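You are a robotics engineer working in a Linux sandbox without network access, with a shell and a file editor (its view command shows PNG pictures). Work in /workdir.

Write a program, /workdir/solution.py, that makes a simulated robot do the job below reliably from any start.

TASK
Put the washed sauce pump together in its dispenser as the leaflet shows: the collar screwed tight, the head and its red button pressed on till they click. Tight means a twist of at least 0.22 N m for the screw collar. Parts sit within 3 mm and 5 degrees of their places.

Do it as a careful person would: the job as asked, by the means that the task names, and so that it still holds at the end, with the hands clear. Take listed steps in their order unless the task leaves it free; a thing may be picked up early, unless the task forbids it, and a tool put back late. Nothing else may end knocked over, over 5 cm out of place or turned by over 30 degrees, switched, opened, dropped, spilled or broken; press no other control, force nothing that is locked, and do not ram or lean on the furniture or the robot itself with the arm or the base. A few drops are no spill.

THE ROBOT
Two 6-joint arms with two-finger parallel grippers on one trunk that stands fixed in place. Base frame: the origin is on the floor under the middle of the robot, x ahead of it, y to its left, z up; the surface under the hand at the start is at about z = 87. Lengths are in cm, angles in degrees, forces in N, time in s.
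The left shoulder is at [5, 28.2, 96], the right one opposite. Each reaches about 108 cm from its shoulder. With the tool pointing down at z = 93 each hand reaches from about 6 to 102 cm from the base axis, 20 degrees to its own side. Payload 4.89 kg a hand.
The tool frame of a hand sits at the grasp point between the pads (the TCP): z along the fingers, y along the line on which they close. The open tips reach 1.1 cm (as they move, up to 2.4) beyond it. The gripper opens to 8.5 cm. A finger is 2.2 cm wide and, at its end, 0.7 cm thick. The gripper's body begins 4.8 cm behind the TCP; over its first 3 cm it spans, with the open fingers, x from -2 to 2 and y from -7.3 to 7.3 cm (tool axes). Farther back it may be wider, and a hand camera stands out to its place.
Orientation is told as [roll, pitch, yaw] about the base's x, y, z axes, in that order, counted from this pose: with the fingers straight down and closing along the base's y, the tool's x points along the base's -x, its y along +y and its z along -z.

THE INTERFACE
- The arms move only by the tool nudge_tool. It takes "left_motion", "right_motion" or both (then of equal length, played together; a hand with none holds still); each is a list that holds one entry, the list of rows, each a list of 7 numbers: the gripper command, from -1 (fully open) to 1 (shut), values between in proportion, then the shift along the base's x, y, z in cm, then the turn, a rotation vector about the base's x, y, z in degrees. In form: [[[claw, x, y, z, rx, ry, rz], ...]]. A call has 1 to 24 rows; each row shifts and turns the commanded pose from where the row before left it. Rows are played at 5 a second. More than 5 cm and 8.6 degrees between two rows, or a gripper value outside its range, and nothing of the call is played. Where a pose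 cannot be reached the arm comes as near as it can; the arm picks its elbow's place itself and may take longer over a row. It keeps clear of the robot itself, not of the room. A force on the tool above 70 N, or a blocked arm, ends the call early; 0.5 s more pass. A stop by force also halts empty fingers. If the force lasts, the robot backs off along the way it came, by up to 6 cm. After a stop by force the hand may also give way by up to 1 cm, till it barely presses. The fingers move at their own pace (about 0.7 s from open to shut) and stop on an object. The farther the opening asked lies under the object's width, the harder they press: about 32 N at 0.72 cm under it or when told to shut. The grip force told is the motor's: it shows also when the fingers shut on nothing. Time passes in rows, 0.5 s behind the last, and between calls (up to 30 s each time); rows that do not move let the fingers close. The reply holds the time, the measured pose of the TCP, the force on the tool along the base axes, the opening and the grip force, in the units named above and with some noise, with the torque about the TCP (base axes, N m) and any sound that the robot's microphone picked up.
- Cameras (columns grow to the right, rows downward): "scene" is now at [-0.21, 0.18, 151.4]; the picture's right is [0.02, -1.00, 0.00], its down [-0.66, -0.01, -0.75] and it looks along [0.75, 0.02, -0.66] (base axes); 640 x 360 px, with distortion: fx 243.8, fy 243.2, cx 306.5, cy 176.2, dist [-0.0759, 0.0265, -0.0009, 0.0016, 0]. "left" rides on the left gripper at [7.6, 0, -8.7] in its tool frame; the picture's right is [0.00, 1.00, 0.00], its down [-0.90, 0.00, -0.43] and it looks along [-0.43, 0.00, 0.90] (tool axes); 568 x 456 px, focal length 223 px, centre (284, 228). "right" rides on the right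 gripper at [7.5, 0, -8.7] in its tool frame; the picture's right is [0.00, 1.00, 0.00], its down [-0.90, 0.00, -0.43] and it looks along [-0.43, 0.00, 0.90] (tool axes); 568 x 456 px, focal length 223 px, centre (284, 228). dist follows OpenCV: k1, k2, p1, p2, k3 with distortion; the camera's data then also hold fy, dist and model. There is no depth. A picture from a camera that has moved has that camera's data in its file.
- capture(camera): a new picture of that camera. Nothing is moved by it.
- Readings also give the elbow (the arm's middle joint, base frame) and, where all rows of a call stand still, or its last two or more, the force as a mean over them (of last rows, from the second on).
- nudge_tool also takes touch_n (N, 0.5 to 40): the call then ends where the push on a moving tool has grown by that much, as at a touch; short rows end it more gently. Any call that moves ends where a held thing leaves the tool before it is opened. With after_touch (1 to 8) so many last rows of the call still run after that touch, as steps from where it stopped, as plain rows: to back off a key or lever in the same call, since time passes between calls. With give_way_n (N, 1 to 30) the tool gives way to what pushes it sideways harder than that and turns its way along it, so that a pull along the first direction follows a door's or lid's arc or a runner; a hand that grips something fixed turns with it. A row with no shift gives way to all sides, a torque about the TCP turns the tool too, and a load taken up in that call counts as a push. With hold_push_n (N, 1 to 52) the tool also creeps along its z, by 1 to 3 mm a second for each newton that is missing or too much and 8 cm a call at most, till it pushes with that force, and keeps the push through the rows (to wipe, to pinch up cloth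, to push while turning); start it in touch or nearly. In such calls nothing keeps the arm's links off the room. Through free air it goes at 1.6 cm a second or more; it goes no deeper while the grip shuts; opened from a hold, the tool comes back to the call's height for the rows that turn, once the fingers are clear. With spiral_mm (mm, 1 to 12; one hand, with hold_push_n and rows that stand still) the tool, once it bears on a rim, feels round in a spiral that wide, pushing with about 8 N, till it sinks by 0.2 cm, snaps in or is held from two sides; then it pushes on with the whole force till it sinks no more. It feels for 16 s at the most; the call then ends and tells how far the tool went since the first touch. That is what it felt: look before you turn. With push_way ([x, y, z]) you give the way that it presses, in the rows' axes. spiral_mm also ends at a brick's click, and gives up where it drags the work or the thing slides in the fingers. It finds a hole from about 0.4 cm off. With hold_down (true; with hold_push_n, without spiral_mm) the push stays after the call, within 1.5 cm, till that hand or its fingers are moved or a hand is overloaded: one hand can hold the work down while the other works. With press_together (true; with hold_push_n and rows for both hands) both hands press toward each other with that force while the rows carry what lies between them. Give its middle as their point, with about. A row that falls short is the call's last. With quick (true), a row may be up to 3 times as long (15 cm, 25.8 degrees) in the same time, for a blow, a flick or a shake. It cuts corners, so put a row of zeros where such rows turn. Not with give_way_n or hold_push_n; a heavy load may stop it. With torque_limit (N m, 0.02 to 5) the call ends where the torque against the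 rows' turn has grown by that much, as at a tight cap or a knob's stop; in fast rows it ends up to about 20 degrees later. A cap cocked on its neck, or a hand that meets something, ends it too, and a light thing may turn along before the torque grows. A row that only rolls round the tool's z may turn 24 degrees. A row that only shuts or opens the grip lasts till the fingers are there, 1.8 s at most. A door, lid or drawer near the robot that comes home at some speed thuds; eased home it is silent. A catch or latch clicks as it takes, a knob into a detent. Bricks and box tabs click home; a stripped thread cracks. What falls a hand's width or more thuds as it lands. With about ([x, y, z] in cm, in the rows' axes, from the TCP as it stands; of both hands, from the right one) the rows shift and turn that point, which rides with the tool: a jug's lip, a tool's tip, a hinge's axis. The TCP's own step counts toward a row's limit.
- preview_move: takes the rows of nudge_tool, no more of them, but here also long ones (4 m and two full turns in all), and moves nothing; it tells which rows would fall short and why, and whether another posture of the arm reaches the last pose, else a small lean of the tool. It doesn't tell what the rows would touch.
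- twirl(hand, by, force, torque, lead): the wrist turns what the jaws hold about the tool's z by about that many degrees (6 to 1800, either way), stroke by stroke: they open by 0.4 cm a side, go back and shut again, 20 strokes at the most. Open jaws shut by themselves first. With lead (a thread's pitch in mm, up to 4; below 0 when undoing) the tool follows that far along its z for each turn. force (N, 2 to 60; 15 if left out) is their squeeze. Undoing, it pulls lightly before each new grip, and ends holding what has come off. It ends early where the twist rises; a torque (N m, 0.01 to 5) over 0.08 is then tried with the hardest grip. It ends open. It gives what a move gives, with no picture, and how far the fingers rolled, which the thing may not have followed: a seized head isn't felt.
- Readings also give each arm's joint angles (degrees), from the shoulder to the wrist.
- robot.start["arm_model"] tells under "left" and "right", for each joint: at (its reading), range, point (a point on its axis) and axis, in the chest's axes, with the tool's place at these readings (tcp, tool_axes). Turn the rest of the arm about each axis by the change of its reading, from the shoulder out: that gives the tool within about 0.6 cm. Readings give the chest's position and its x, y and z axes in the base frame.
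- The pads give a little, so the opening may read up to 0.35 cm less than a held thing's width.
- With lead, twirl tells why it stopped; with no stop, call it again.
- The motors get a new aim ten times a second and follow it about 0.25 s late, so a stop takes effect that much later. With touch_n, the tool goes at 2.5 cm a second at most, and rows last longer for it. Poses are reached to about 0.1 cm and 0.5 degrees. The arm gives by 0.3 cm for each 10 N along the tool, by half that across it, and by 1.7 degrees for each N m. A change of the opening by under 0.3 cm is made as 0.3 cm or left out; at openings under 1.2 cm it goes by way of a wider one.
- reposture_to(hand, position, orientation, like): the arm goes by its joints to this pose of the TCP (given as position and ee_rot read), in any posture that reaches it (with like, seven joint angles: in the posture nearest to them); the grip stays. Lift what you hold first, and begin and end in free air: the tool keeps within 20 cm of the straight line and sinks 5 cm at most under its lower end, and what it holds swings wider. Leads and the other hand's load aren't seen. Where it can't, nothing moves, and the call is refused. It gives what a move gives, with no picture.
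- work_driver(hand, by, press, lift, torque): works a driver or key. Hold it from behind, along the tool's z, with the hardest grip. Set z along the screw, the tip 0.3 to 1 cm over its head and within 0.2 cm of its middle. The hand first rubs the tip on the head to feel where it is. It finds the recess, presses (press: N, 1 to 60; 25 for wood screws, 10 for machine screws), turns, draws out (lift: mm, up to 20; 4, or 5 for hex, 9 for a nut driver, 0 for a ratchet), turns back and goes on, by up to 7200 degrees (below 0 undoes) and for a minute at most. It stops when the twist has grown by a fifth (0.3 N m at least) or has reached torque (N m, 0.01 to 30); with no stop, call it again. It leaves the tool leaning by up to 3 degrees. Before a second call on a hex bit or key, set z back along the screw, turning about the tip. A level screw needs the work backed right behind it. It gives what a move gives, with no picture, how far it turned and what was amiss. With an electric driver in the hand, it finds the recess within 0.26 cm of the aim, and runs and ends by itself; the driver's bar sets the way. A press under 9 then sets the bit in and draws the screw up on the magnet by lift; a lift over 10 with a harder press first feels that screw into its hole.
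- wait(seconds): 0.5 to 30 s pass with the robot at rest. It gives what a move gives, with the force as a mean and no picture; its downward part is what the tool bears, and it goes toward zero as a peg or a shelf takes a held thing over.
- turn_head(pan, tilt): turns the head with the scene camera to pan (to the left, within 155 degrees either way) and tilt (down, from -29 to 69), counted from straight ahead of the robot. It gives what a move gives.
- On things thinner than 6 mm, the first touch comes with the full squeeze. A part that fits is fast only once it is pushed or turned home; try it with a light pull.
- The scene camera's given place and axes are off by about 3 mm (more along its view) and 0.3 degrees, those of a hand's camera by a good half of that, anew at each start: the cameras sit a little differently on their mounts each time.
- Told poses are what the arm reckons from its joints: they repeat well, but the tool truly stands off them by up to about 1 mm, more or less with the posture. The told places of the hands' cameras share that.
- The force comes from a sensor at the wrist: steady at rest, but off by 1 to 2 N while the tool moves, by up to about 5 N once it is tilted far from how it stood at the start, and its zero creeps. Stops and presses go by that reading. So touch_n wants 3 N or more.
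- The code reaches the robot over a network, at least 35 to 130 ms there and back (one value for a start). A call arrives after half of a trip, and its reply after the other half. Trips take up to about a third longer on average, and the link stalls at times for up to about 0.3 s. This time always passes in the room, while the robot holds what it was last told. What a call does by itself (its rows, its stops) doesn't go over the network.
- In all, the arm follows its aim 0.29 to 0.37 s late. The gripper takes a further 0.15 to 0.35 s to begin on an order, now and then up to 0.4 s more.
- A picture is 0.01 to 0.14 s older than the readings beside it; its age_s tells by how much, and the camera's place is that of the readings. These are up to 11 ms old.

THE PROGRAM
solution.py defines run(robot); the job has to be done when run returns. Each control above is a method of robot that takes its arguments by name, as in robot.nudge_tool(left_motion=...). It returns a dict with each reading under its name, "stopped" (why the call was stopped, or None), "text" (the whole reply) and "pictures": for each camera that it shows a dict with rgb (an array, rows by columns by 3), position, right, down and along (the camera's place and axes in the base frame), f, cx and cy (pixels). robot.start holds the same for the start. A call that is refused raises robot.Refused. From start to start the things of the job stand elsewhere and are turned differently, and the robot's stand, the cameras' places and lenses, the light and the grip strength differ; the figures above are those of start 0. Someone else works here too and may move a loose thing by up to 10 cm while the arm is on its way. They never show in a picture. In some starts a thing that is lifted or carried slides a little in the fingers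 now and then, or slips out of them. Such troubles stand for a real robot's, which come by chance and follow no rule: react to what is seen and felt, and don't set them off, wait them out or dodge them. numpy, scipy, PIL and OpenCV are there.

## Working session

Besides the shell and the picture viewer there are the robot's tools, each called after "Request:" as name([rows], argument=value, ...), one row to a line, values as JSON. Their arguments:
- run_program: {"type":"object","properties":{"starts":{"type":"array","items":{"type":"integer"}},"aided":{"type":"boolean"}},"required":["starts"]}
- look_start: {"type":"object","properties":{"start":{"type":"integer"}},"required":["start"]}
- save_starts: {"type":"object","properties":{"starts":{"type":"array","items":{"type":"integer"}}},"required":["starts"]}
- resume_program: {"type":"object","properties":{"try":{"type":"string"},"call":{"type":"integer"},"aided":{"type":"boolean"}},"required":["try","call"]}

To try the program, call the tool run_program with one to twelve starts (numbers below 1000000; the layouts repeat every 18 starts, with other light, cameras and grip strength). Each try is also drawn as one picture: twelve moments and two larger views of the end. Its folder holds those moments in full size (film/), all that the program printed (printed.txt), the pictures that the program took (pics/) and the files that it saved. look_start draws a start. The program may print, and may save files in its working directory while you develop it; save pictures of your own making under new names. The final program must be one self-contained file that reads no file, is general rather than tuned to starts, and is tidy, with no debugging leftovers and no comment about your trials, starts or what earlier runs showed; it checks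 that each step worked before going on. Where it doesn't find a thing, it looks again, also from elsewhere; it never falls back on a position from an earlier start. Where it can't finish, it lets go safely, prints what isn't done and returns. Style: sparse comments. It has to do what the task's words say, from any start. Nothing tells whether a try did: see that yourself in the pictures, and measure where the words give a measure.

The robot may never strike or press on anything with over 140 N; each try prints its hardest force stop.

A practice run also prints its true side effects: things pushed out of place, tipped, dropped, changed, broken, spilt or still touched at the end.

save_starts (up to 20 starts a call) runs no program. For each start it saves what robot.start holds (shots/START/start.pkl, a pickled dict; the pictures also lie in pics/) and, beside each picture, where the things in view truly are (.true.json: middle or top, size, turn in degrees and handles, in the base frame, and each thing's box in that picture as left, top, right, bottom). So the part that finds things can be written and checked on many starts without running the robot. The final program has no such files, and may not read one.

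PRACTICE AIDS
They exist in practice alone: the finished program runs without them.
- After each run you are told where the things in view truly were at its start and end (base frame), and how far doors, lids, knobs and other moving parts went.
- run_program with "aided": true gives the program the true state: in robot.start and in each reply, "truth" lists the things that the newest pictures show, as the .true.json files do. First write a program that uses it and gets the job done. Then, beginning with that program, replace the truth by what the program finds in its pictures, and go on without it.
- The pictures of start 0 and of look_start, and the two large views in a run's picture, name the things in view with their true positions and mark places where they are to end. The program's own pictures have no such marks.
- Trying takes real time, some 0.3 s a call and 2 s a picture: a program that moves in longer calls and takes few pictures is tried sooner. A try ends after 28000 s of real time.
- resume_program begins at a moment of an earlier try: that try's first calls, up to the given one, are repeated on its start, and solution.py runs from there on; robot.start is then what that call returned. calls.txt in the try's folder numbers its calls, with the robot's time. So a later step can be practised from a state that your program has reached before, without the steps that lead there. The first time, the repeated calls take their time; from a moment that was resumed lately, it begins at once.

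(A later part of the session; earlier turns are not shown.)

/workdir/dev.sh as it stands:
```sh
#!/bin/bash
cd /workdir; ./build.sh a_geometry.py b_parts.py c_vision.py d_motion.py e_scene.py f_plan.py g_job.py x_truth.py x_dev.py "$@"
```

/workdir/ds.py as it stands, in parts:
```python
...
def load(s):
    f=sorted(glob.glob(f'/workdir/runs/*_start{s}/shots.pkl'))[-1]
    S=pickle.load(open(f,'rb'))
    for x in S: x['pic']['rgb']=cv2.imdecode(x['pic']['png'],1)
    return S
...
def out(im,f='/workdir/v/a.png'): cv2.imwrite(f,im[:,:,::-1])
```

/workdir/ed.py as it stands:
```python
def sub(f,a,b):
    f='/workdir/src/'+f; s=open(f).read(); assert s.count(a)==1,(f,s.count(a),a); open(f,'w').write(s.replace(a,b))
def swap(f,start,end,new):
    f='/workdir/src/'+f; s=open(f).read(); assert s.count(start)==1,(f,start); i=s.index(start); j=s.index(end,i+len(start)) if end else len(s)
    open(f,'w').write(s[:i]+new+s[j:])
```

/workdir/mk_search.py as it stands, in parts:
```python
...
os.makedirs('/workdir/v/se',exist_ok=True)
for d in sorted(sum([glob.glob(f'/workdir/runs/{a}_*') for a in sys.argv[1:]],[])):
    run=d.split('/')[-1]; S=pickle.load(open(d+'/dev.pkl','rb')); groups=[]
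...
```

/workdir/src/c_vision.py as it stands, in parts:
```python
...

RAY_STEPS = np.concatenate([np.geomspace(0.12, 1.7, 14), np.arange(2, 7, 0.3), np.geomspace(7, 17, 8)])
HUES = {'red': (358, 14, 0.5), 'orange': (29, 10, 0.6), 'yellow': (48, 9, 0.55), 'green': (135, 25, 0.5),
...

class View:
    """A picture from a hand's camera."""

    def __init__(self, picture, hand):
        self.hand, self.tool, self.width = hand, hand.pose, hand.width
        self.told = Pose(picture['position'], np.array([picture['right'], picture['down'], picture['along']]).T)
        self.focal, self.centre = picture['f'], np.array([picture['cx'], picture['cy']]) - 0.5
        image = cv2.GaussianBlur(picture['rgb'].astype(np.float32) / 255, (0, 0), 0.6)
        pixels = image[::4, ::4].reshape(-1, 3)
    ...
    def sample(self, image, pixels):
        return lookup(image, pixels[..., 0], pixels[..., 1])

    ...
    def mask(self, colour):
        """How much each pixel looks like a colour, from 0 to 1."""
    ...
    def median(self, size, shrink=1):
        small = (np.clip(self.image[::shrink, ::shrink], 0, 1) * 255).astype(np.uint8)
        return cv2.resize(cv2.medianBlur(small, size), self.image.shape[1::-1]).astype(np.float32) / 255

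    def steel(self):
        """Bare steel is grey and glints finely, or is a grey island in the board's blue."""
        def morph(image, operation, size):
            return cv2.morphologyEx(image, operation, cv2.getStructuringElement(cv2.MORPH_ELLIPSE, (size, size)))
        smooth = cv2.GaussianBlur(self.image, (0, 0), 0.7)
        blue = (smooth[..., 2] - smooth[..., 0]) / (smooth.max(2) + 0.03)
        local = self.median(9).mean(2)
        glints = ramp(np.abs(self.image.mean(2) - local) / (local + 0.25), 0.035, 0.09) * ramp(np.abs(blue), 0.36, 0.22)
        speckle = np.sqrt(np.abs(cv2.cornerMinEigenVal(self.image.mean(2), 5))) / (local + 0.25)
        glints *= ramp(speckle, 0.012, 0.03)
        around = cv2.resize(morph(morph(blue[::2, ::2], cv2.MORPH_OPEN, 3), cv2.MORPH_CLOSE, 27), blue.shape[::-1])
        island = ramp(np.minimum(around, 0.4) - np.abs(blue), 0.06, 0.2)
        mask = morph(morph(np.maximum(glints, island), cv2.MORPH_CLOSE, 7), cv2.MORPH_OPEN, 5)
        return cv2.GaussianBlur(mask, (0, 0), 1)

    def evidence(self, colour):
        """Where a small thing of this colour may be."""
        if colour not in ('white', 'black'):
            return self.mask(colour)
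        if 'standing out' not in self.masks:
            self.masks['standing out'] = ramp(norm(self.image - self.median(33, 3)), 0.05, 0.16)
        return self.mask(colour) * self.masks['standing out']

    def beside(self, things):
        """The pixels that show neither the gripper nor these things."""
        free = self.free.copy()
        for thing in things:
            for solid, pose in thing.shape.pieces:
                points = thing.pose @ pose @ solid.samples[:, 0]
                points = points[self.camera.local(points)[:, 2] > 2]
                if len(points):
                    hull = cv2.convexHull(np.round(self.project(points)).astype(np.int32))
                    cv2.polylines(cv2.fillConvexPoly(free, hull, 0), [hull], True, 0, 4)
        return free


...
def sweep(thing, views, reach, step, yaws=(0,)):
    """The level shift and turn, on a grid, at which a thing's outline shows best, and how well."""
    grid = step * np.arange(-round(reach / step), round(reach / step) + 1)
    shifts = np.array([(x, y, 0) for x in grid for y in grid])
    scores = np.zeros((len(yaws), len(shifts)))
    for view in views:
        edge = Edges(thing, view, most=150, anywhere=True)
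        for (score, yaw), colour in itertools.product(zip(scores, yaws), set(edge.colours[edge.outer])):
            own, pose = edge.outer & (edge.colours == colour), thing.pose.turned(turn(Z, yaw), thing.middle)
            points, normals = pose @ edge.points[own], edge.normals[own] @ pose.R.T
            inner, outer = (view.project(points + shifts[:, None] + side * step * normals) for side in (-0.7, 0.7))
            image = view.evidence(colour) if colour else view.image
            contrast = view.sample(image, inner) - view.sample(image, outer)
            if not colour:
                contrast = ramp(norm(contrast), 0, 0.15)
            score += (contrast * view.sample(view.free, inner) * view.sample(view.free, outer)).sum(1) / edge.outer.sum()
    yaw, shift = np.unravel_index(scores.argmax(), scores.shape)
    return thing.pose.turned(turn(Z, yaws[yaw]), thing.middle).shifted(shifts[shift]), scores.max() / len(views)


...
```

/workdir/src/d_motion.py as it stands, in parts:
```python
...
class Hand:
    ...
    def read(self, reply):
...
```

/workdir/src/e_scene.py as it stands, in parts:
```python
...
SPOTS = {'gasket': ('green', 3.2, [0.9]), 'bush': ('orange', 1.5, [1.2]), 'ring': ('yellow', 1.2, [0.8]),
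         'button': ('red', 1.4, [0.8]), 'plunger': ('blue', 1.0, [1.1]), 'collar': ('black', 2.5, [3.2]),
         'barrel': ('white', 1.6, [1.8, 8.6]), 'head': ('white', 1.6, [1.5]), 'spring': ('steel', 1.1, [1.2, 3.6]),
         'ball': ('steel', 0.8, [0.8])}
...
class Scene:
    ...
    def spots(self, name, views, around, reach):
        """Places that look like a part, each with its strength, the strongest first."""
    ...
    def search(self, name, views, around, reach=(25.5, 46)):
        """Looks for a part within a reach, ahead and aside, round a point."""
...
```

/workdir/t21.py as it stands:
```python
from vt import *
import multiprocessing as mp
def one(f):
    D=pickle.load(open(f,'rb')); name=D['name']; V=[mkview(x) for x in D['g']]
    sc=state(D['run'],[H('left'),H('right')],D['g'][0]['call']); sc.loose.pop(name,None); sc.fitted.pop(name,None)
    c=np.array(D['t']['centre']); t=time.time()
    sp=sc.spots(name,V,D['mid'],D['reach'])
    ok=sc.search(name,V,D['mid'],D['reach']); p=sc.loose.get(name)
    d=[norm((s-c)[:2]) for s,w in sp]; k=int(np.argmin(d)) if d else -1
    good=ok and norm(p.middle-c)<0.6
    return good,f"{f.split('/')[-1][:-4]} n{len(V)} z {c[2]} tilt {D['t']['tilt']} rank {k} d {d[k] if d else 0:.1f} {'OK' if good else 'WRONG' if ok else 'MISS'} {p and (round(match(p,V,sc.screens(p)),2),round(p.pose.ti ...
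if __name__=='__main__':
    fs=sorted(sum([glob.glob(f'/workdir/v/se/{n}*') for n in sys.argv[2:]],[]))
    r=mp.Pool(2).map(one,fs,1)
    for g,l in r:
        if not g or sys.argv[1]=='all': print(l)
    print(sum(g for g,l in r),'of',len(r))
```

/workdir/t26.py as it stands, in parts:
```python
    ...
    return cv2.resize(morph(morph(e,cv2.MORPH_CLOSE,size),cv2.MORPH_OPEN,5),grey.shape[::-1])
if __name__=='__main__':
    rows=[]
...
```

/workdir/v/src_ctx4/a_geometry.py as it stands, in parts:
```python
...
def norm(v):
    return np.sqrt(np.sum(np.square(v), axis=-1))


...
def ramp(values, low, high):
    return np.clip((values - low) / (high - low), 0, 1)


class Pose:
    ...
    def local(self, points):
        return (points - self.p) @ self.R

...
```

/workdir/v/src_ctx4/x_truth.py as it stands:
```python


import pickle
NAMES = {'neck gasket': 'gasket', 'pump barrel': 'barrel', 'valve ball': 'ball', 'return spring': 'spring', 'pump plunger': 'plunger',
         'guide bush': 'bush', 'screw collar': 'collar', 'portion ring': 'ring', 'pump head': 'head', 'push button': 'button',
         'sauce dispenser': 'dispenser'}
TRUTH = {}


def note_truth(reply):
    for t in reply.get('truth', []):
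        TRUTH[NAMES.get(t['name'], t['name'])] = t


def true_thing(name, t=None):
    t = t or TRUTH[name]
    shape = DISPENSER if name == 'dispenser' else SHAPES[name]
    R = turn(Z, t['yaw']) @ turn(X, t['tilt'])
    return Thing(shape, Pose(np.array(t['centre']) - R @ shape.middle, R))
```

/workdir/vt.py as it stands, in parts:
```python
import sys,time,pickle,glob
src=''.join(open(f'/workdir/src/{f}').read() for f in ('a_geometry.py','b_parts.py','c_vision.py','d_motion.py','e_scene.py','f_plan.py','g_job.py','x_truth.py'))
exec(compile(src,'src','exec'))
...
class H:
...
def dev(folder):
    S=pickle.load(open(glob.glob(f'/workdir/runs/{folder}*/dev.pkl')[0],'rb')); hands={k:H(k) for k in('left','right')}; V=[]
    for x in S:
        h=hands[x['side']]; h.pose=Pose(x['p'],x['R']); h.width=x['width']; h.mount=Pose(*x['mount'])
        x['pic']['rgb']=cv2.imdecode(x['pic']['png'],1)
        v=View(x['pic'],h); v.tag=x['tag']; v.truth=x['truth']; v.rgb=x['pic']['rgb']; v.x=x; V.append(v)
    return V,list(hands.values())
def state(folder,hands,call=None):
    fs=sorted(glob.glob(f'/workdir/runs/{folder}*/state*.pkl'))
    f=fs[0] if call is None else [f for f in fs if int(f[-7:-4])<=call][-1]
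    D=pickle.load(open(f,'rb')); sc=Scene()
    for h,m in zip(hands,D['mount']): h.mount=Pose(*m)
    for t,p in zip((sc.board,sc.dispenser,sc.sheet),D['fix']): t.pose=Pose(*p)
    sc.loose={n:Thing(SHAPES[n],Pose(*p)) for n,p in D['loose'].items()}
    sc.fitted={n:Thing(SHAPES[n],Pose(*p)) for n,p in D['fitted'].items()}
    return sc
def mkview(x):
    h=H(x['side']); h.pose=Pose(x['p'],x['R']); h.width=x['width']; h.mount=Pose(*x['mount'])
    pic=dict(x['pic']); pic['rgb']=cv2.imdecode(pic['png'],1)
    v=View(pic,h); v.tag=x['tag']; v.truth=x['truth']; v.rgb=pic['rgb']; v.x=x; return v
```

View /workdir/v/o.png

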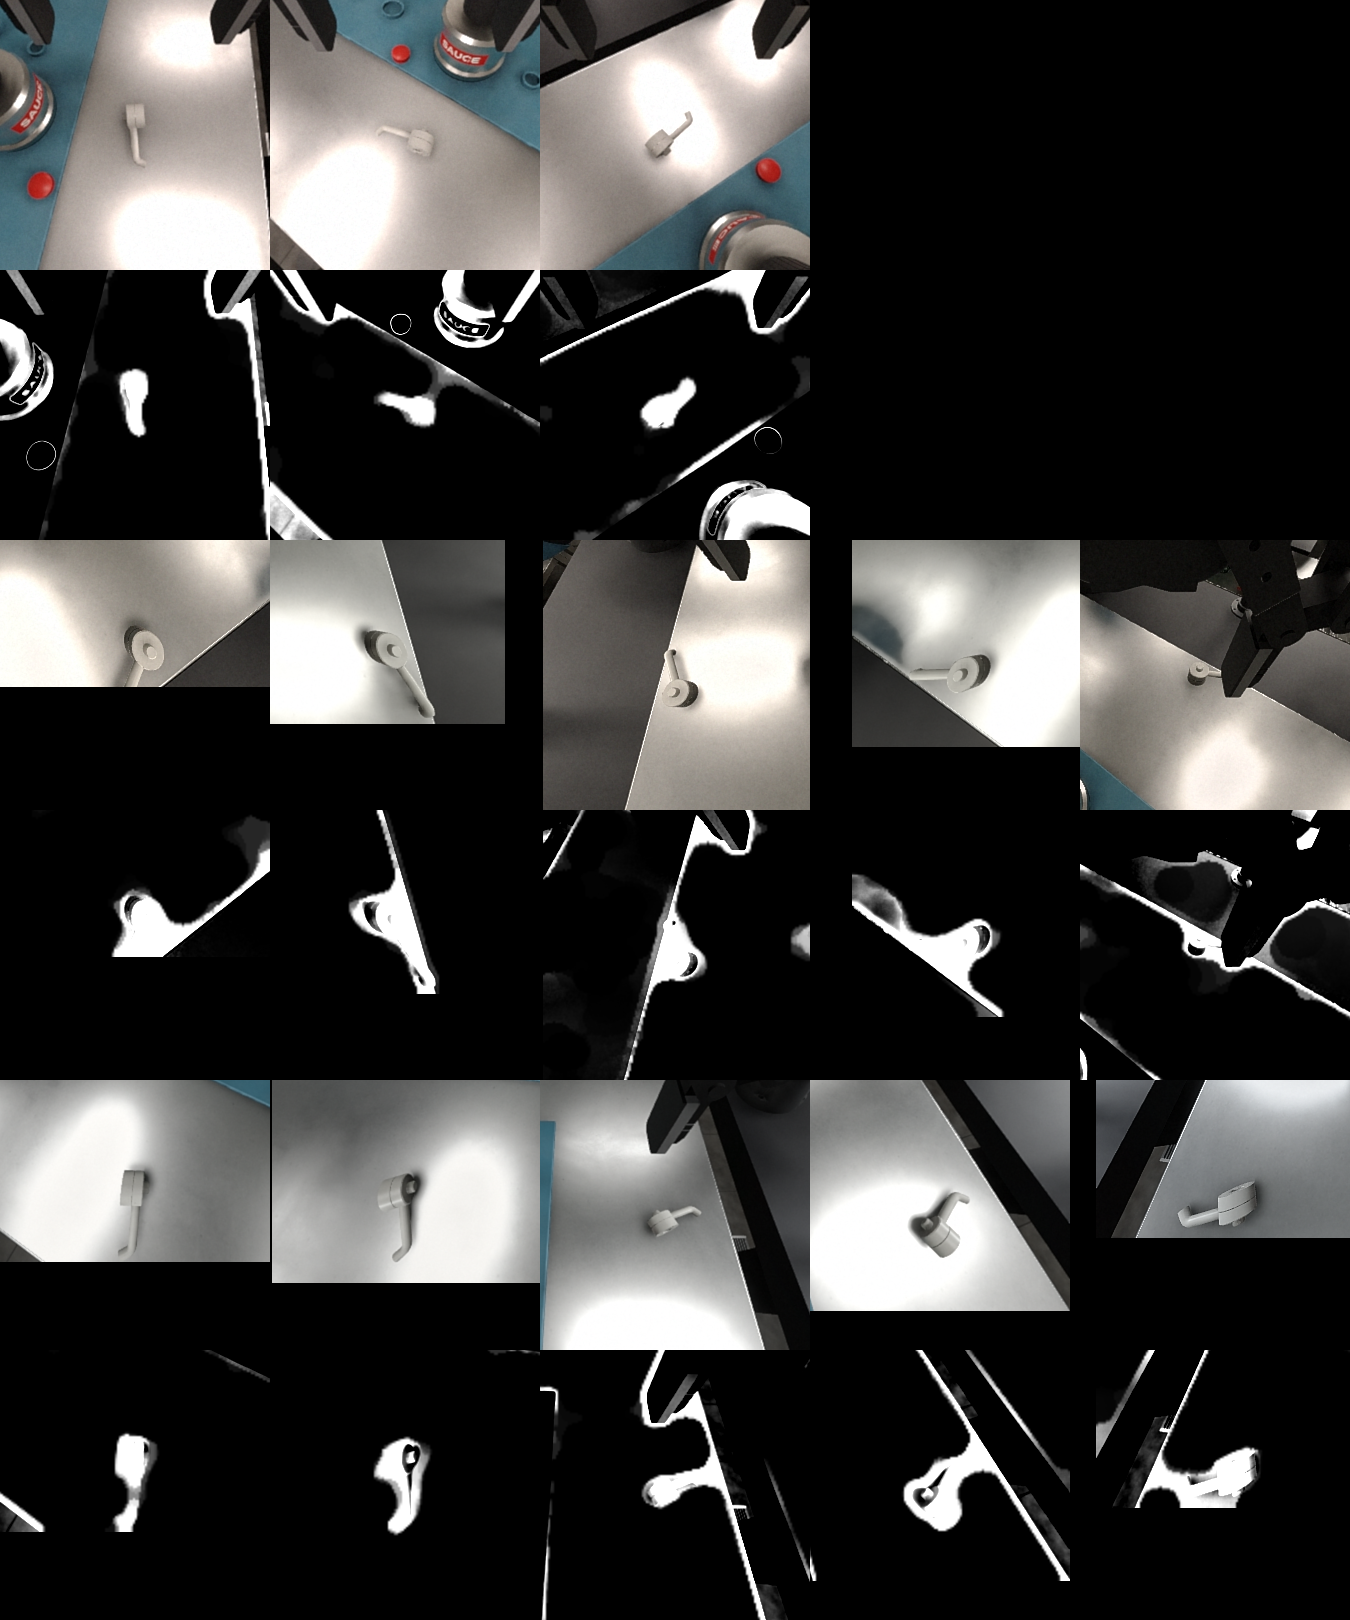

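```bash
cd /workdir && cp -r src v/src_ctx6a && python3 - <<'EOF'
from ed import *
sub('c_vision.py','''        def morph(image, operation, size):
            return cv2.morphologyEx(image, operation, cv2.getStructuringElement(cv2.MORPH_ELLIPSE, (size, size)))
''','')
sub('c_vision.py','''class View:''','''def morph(image, *steps):
    """An image after some operations, each with the size of its round kernel."""
    for operation, size in steps:
        image = cv2.morphologyEx(image, operation, cv2.getStructuringElement(cv2.MORPH_ELLIPSE, (size, size)))
    return image


class View:''')
sub('c_vision.py','morph(morph(blue[::2, ::2], cv2.MORPH_OPEN, 3), cv2.MORPH_CLOSE, 27)','morph(blue[::2, ::2], (cv2.MORPH_OPEN, 3), (cv2.MORPH_CLOSE, 27))')
sub('c_vision.py','morph(morph(np.maximum(glints, island), cv2.MORPH_CLOSE, 7), cv2.MORPH_OPEN, 5)','morph(np.maximum(glints, island), (cv2.MORPH_CLOSE, 7), (cv2.MORPH_OPEN, 5))')
swap('c_vision.py','    def evidence(self, colour):','    def beside(self','''    @functools.cached_property
    def outlined(self):
        """The small regions between sharp edges; glare and shadows on the counter have none."""
        fine, wide = (cv2.GaussianBlur(self.image.mean(2), (0, 0), blur) for blur in (0.8, 2.5))
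        edges = ramp(np.abs(fine - wide) / (wide + 0.3), 0.012, 0.03)[::2, ::2]
        return cv2.resize(morph(edges, (cv2.MORPH_CLOSE, 19), (cv2.MORPH_OPEN, 5)), fine.shape[::-1])

    @functools.cached_property
    def standing_out(self):
        return ramp(norm(self.image - self.median(33, 3)), 0.05, 0.16)

    def evidence(self, colour):
        """Where a small thing of this colour may be."""
        return self.mask(colour) * (self.outlined if colour == 'white' else self.standing_out if colour == 'black' else 1)

''')
swap('c_vision.py','            image = view.evidence(colour) if colour else view.image','            score += ','''            contrast = ramp(norm(view.sample(view.image, inner) - view.sample(view.image, outer)), 0, 0.15) if colour in ('', 'white') else 0
            if colour:
                inside, outside = (view.sample(view.evidence(colour), pixels) for pixels in (inner, outer))
                contrast = inside - outside if colour != 'white' else (1 - MIX) * (inside - outside) + MIX * inside * contrast
''')
sub('c_vision.py','RAY_STEPS = ',"import os; MIX = float(os.environ.get('MIX', 0.5))\nRAY_STEPS = ")
EOF
for m in 0 0.5 1; do echo MIX $m; MIX=$m python3 t21.py all head barrel | grep -v "n3 z 89.3 tilt 0.*OK" | sed 's/np.float64//'; done
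```

```text
MIX 0
barrel_020_start6_77 n3 z 92.7 tilt 0 rank 0 d 0.3 OK ((0.64), 0) 0s
barrel_022_start101_82 n3 z 92.7 tilt 2 rank 1 d 1.3 OK ((0.68), 0) 0s
barrel_022_start102_83 n3 z 92.7 tilt 2 rank 3 d 1.3 OK ((0.68), 0) 0s
barrel_025_start106_116 n3 z 92.7 tilt 0 rank 0 d 0.6 OK ((0.74), 0) 0s
head_022_start101_408 n12 z 88.1 tilt 148 rank 1 d 2.3 OK ((0.49), 149) 5s
head_022_start101_469 n3 z 88.2 tilt 95 rank 0 d 2.4 OK ((0.43), 94) 4s
head_022_start101_504 n3 z 88.2 tilt 95 rank 1 d 2.5 MISS None 5s
head_022_start101_584 n3 z 88.2 tilt 95 rank 1 d 1.7 OK ((0.47), 95) 6s
head_022_start101_590 n12 z 88.2 tilt 95 rank 3 d 2.3 OK ((0.4), 94) 10s
head_022_start104_462 n12 z 88.5 tilt 0 rank 0 d 2.5 MISS None 14s
head_022_start104_531 n12 z 88.5 tilt 0 rank 0 d 2.2 OK ((0.36), 38) 3s
head_022_start104_600 n12 z 88.5 tilt 0 rank 0 d 2.5 MISS None 15s
head_022_start104_670 n12 z 88.5 tilt 0 rank 0 d 2.5 OK ((0.36), 30) 15s
head_022_start104_738 n12 z 88.5 tilt 0 rank 0 d 2.5 OK ((0.47), 0) 3s
head_022_start104_807 n12 z 88.5 tilt 0 rank 0 d 2.2 OK ((0.37), 34) 13s
head_026_start114_439 n12 z 88.2 tilt 95 rank 0 d 2.6 OK ((0.46), 95) 6s
head_026_start114_464 n12 z 88.2 tilt 95 rank 1 d 2.2 OK ((0.5), 95) 6s
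head_026_start114_530 n12 z 88.2 tilt 95 rank 1 d 2.6 OK ((0.46), 95) 6s
head_026_start114_555 n12 z 88.2 tilt 95 rank 0 d 2.5 OK ((0.51), 96) 4s
head_026_start117_507 n12 z 88.2 tilt 95 rank 0 d 2.8 MISS None 17s
23 of 27
MIX 0.5
barrel_020_start6_77 n3 z 92.7 tilt 0 rank 0 d 0.3 OK ((0.64), 0) 0s
barrel_022_start101_82 n3 z 92.7 tilt 2 rank 1 d 1.3 OK ((0.68), 0) 0s
barrel_022_start102_83 n3 z 92.7 tilt 2 rank 3 d 1.3 OK ((0.68), 0) 0s
barrel_025_start106_116 n3 z 92.7 tilt 0 rank 0 d 0.6 OK ((0.74), 0) 0s
head_022_start101_408 n12 z 88.1 tilt 148 rank 1 d 2.3 OK ((0.49), 149) 6s
head_022_start101_469 n3 z 88.2 tilt 95 rank 0 d 2.4 OK ((0.43), 94) 4s
head_022_start101_504 n3 z 88.2 tilt 95 rank 1 d 2.5 OK ((0.42), 96) 6s
head_022_start101_584 n3 z 88.2 tilt 95 rank 1 d 1.7 OK ((0.47), 95) 6s
head_022_start101_590 n12 z 88.2 tilt 95 rank 3 d 2.3 OK ((0.4), 94) 14s
head_022_start104_462 n12 z 88.5 tilt 0 rank 0 d 2.5 OK ((0.45), 0) 5s
head_022_start104_531 n12 z 88.5 tilt 0 rank 0 d 2.2 OK ((0.45), 0) 4s
head_022_start104_600 n12 z 88.5 tilt 0 rank 0 d 2.5 OK ((0.45), 0) 5s
head_022_start104_670 n12 z 88.5 tilt 0 rank 0 d 2.5 OK ((0.46), 0) 4s
head_022_start104_738 n12 z 88.5 tilt 0 rank 0 d 2.5 OK ((0.47), 0) 4s
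head_022_start104_807 n12 z 88.5 tilt 0 rank 0 d 2.2 OK ((0.46), 0) 5s
head_026_start114_439 n12 z 88.2 tilt 95 rank 0 d 2.6 OK ((0.46), 95) 7s
head_026_start114_464 n12 z 88.2 tilt 95 rank 1 d 2.2 OK ((0.5), 95) 7s
head_026_start114_530 n12 z 88.2 tilt 95 rank 1 d 2.6 OK ((0.46), 95) 7s
head_026_start114_555 n12 z 88.2 tilt 95 rank 0 d 2.5 OK ((0.51), 96) 5s
head_026_start117_507 n12 z 88.2 tilt 95 rank 0 d 2.8 OK ((0.41), 96) 7s
27 of 27
MIX 1
barrel_020_start6_77 n3 z 92.7 tilt 0 rank 0 d 0.3 OK ((0.64), 0) 0s
barrel_022_start101_82 n3 z 92.7 tilt 2 rank 1 d 1.3 OK ((0.68), 0) 0s
barrel_022_start102_83 n3 z 92.7 tilt 2 rank 3 d 1.3 OK ((0.69), 0) 0s
barrel_025_start106_116 n3 z 92.7 tilt 0 rank 0 d 0.6 OK ((0.74), 0) 0s
head_022_start101_408 n12 z 88.1 tilt 148 rank 1 d 2.3 OK ((0.49), 149) 7s
head_022_start101_469 n3 z 88.2 tilt 95 rank 0 d 2.4 OK ((0.43), 94) 4s
head_022_start101_504 n3 z 88.2 tilt 95 rank 1 d 2.5 OK ((0.42), 96) 7s
head_022_start101_584 n3 z 88.2 tilt 95 rank 1 d 1.7 OK ((0.47), 95) 6s
head_022_start101_590 n12 z 88.2 tilt 95 rank 3 d 2.3 OK ((0.4), 94) 14s
head_022_start104_462 n12 z 88.5 tilt 0 rank 0 d 2.5 OK ((0.45), 0) 5s
head_022_start104_531 n12 z 88.5 tilt 0 rank 0 d 2.2 OK ((0.45), 0) 5s
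head_022_start104_600 n12 z 88.5 tilt 0 rank 0 d 2.5 OK ((0.45), 0) 4s
head_022_start104_670 n12 z 88.5 tilt 0 rank 0 d 2.5 OK ((0.46), 0) 4s
head_022_start104_738 n12 z 88.5 tilt 0 rank 0 d 2.5 OK ((0.47), 0) 4s
head_022_start104_807 n12 z 88.5 tilt 0 rank 0 d 2.2 OK ((0.46), 0) 4s
head_026_start114_439 n12 z 88.2 tilt 95 rank 0 d 2.6 OK ((0.46), 95) 6s
head_026_start114_464 n12 z 88.2 tilt 95 rank 1 d 2.2 OK ((0.5), 95) 7s
head_026_start114_530 n12 z 88.2 tilt 95 rank 1 d 2.6 OK ((0.46), 95) 7s
head_026_start114_555 n12 z 88.2 tilt 95 rank 0 d 2.5 OK ((0.51), 96) 5s
head_026_start117_507 n12 z 88.2 tilt 95 rank 0 d 2.8 OK ((0.39), 96) 7s
27 of 27
```

```bash
cd /workdir && python3 - <<'EOF'
from ed import *
sub('c_vision.py',"import os; MIX = float(os.environ.get('MIX', 0.5))\n",'')
swap('c_vision.py','            contrast = ramp(norm(view.sample(view.image, inner)','            score += ','''            inside, outside = (view.sample(view.evidence(colour), pixels) if colour else 1 for pixels in (inner, outer))
            contrast = inside - outside
            if colour in ('', 'white'):
                contrast = inside * ramp(norm(view.sample(view.image, inner) - view.sample(view.image, outer)), 0, 0.15)
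''')
EOF
cat > t27.py <<'EOF'
from vt import *
import multiprocessing as mp
def one(d):
    run=d.split('/')[-1]; S=pickle.load(open(d+'/dev.pkl','rb'))[:12]
    fs=sorted(glob.glob(d+'/state*.pkl')); fs=[f for f in fs if 20<int(f[-7:-4])<40]
    if not fs: return ''
    sc=state(run,[H('left'),H('right')],int(fs[0][-7:-4])); V=[mkview(x) for x in S]; out=[]
    for name in sys.argv[1].split(','):
        old=sc.loose.pop(name,None); keep=dict(sc.loose)
        sc.loose={n:p for n,p in keep.items() if list(SPOTS).index(n)<list(SPOTS).index(name)}
        t=time.time(); mid=sc.board.pose@[1.5,0,0]
        ok=sc.search(name,V,mid); p=sc.loose.get(name)
        e=norm(p.middle-old.middle) if p and old else 99
        out.append(f"{name} {e:.1f} {time.time()-t:.0f}s"+(' BAD' if e>0.4 else '')); sc.loose=keep; 
        if old: sc.loose[name]=old
    return run+' '+' | '.join(out)
if __name__=='__main__':
    r=mp.Pool(2).map(one,sorted(sum([glob.glob(f'/workdir/runs/{a}_*') for a in sys.argv[2:]],[])),1)
    print(len(r)); print('\n'.join(l for l in r if 'BAD' in l or not l)); print(r[::8])
EOF
python3 t27.py barrel,head 020 021 022 025 026 029
```

```text
50
020_start0 barrel 0.5 3s BAD | head 0.5 11s BAD
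020_start4 barrel 0.5 3s BAD | head 0.3 5s
021_start1 barrel 6.0 6s BAD | head 14.4 6s BAD
021_start11 barrel 0.1 2s | head 0.4 5s BAD
021_start14 barrel 0.2 3s | head 0.4 9s BAD
021_start2 barrel 0.2 2s | head 0.5 5s BAD
021_start7 barrel 0.5 3s BAD | head 0.0 5s
025_start110 barrel 0.0 2s | head 0.4 4s BAD
026_start117 barrel 0.1 3s | head 0.6 7s BAD
029_start202 barrel 0.0 2s | head 0.8 6s BAD
029_start203 barrel 0.0 2s | head 0.4 5s BAD
029_start205 barrel 0.1 2s | head 0.5 12s BAD
029_start207 barrel 0.1 4s | head 99.0 19s BAD
['020_start0 barrel 0.5 3s BAD | head 0.5 11s BAD', '021_start11 barrel 0.1 2s | head 0.4 5s BAD', '021_start8 barrel 0.1 2s | head 0.2 4s', '025_start106 barrel 0.4 1s | head 0.1 5s', '026_start114 barrel 0.0 5s | head 0.2 5s', '029_start202 barrel 0.0 2s | head 0.8 6s BAD', '029_start210 barrel 0.1 4s | head 0.1 11s']
```

```bash
cd /workdir && python3 - <<'EOF'
s=open('t27.py').read()
s=s.replace("sc=state(run,[H('left'),H('right')],int(fs[0][-7:-4])); V=[mkview(x) for x in S]; out=[]","hs=[H('left'),H('right')]; sc=state(run+'/',hs,int(fs[0][-7:-4])); V=[mkview(x) for x in S]; out=[]\n    for v in V: v.hand.mount=hs[v.hand.side=='right'].mount")
open('t27.py','w').write(s)
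s=open('vt.py').read()
s=s.replace("fs=sorted(glob.glob(f'/workdir/runs/{folder}*/state*.pkl'))","fs=sorted(glob.glob(f'/workdir/runs/{folder}/state*.pkl') or glob.glob(f'/workdir/runs/{folder}*/state*.pkl'))")
open('vt.py','w').write(s)
EOF
python3 t27.py barrel,head 020 021 022 025 026 029
```

```text
50

['020_start0 barrel 0.0 2s | head 0.1 5s', '021_start11 barrel 0.0 2s | head 0.0 4s', '021_start8 barrel 0.0 1s | head 0.0 4s', '025_start106 barrel 0.0 1s | head 0.0 4s', '026_start114 barrel 0.0 5s | head 0.0 4s', '029_start202 barrel 0.0 2s | head 0.0 4s', '029_start210 barrel 0.0 4s | head 0.0 15s']
```

```bash
cd /workdir && cat > t28.py <<'EOF'
from vt import *
import multiprocessing as mp
def one(d):
    run=d.split('/')[-1]; S=pickle.load(open(d+'/dev.pkl','rb'))[:12]
    fs=sorted(glob.glob(d+'/state*.pkl')); fs=[f for f in fs if 20<int(f[-7:-4])<40]
    hs=[H('left'),H('right')]; sc=state(run,hs,int(fs[0][-7:-4])); V=[mkview(x) for x in S]; out=[]
    for v in V: v.hand.mount=hs[v.hand.side=='right'].mount
    for name in sys.argv[1].split(','):
        old=sc.loose.pop(name,None); keep=dict(sc.loose)
        sc.loose={n:p for n,p in keep.items() if list(SPOTS).index(n)<list(SPOTS).index(name)}
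        sp=sc.spots(name,V,sc.board.pose@[1.5,0,0],(25.5,46)); c=old.pose.p if name=='head' else old.middle
        k=[i for i,(s,w) in enumerate(sp) if norm((s-c)[:2])<1.5]; k=k[0] if k else 9
        out.append((k,round(sp[k][1]/sp[0][1],2) if k<9 else 0,[tuple(sc.board.pose.local(s)[:2].round().astype(int).tolist()) for s,w in sp[:k]])); sc.loose=keep; sc.loose[name]=old
    return run,out
if __name__=='__main__':
    r=mp.Pool(2).map(one,sorted(sum([glob.glob(f'/workdir/runs/{a}_*') for a in sys.argv[2:]],[])),1)
    for j in range(len(r[0][1])):
        print(np.bincount([o[j][0] for _,o in r]))
        for run,o in sorted(r,key=lambda x:-x[1][j][0])[:6]: print('  ',run,o[j])
EOF
python3 t28.py barrel,head 020 021 026 029
```

```text
[ 0  7 15  9  3  1  1  2]
   020_start6 (7, np.float32(0.67), [(-6, -19), (-10, -18), (16, -5), (16, -10), (16, 9), (16, 14), (19, -32)])
   026_start114 (7, np.float32(0.66), [(-6, -19), (16, -5), (-10, -18), (16, -10), (16, 9), (16, 14), (19, -32)])
   029_start210 (6, np.float32(0.68), [(-8, -17), (-10, -12), (17, 5), (16, 9), (19, -32), (16, 15)])
   021_start12 (5, np.float32(0.64), [(-7, -17), (16, 8), (-10, -12), (19, -32), (16, 15)])
   021_start9 (4, np.float32(0.54), [(-9, -18), (19, -32), (7, 16), (16, 7)])
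   029_start207 (4, np.float32(0.7), [(-9, -18), (16, 1), (16, 9), (19, -32)])
[38]
   020_start0 (0, np.float32(1.0), [])
   020_start16 (0, np.float32(1.0), [])
   020_start3 (0, np.float32(1.0), [])
   020_start4 (0, np.float32(1.0), [])
   020_start5 (0, np.float32(1.0), [])
   020_start6 (0, np.float32(1.0), [])
```

```bash
cd /workdir && cat > t29.py <<'EOF'
from t28 import *
import t28
def run_variant(f):
    View.evidence=f
    r=mp.Pool(2).map(one,sorted(sum([glob.glob(f'/workdir/runs/{a}_*') for a in sys.argv[2:]],[])),1)
    for j in range(len(r[0][1])):
        print(np.bincount([o[j][0] for _,o in r]), np.percentile([o[j][1] for _,o in r],[0,10,50]))
    for run,o in sorted(r,key=lambda x:-x[1][0][0])[:2]: print('  ',run,o[0])
run_variant(lambda s,c: s.mask(c)*s.standing_out)
run_variant(lambda s,c: s.mask(c)*s.outlined*(0.6+0.4*s.standing_out))
EOF
python3 t29.py barrel,head 020 021 026 029; python3 - <<'EOF'
import sys; sys.argv=['']
sys.path.insert(0,'/workdir')
from vt import *
S=pickle.load(open('/workdir/runs/020_start6/dev.pkl','rb'))[:6]; V=[mkview(x) for x in S]
a=np.vstack([np.hstack([v.rgb for v in V[:3]]),np.hstack([np.repeat((v.evidence('white')*255).astype(np.uint8)[...,None],3,2) for v in V[:3]])])
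cv2.imwrite('/workdir/v/o.png',a[...,::-1])
EOF
```

```text
[ 3 31  3  0  0  0  1] [0.61 0.65 0.72]
[36  1  0  0  0  0  0  0  0  1] [0. 1. 1.]
   021_start9 (6, np.float32(0.71), [(7, 16), (-9, -19), (-24, 6), (-22, -10), (-20, -25), (-20, 42)])
   021_start2 (2, np.float32(0.68), [(9, -21), (-8, -46)])
[ 0 19 17  1  1] [0.6  0.64 0.7 ]
[38] [1. 1. 1.]
   021_start9 (4, np.float32(0.6), [(-9, -18), (19, -32), (7, 16), (-8, -14)])
   020_start6 (3, np.float32(0.68), [(-6, -19), (19, -32), (-10, -18)])
```

View /workdir/v/o.png

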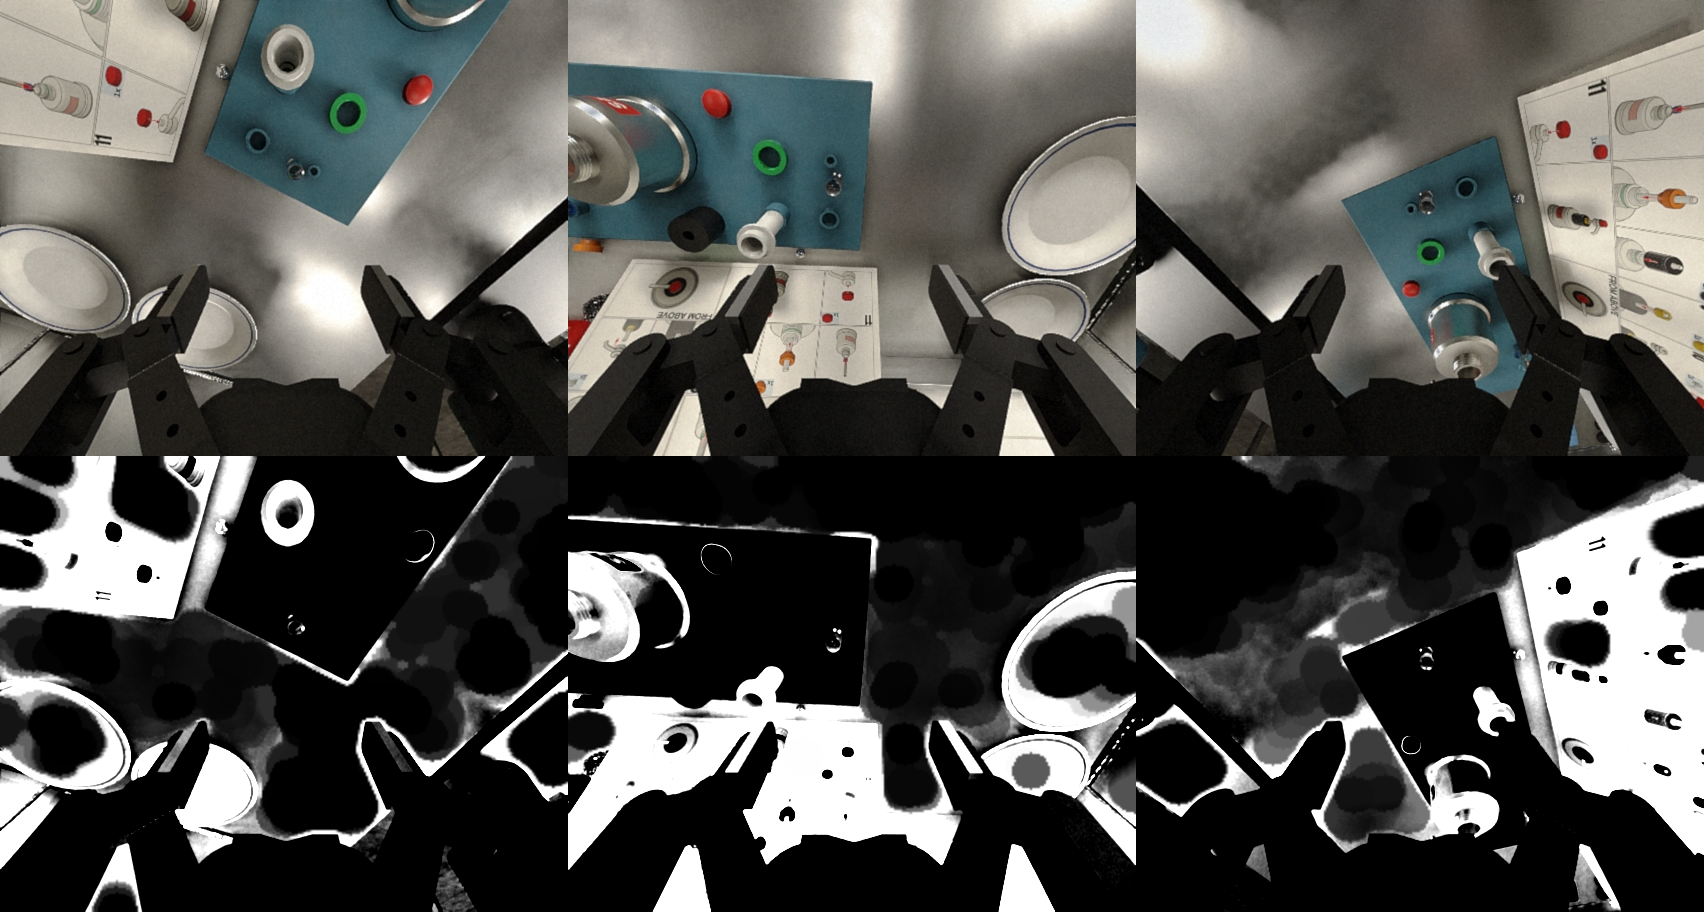

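```bash
cd /workdir && python3 - <<'EOF'
from ed import *
swap('c_vision.py','    @functools.cached_property\n    def outlined','    def beside(self','''    @functools.cached_property
    def distinct(self):
        """How much each pixel stands out from what is round it, and whether it lies between sharp edges, as glare does not."""
        fine, wide = (cv2.GaussianBlur(self.image.mean(2), (0, 0), blur) for blur in (0.8, 2.5))
        edges = ramp(np.abs(fine - wide) / (wide + 0.3), 0.012, 0.03)[::2, ::2]
        outlined = cv2.resize(morph(edges, (cv2.MORPH_CLOSE, 19), (cv2.MORPH_OPEN, 5)), fine.shape[::-1])
        return ramp(norm(self.image - self.median(33, 3)), 0.05, 0.16), outlined

    def evidence(self, colour):
        """Where a small thing of this colour may be."""
        if colour not in ('white', 'black'):
            return self.mask(colour)
        stands_out, outlined = self.distinct
        return self.mask(colour) * (stands_out if colour == 'black' else outlined * (0.6 + 0.4 * stands_out))

''')
EOF
python3 t21.py miss head barrel collar; python3 t27.py barrel,head 020 021 022 025 026 029
```

```text
34 of 34
50

['020_start0 barrel 0.0 2s | head 0.1 5s', '021_start11 barrel 0.0 1s | head 0.0 5s', '021_start8 barrel 0.0 1s | head 0.0 4s', '025_start106 barrel 0.0 1s | head 0.0 5s', '026_start114 barrel 0.0 2s | head 0.0 5s', '029_start202 barrel 0.0 1s | head 0.0 4s', '029_start210 barrel 0.0 2s | head 0.0 7s']
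```

```bash
cd /workdir && ./dev.sh
```

```text
(no output)
```

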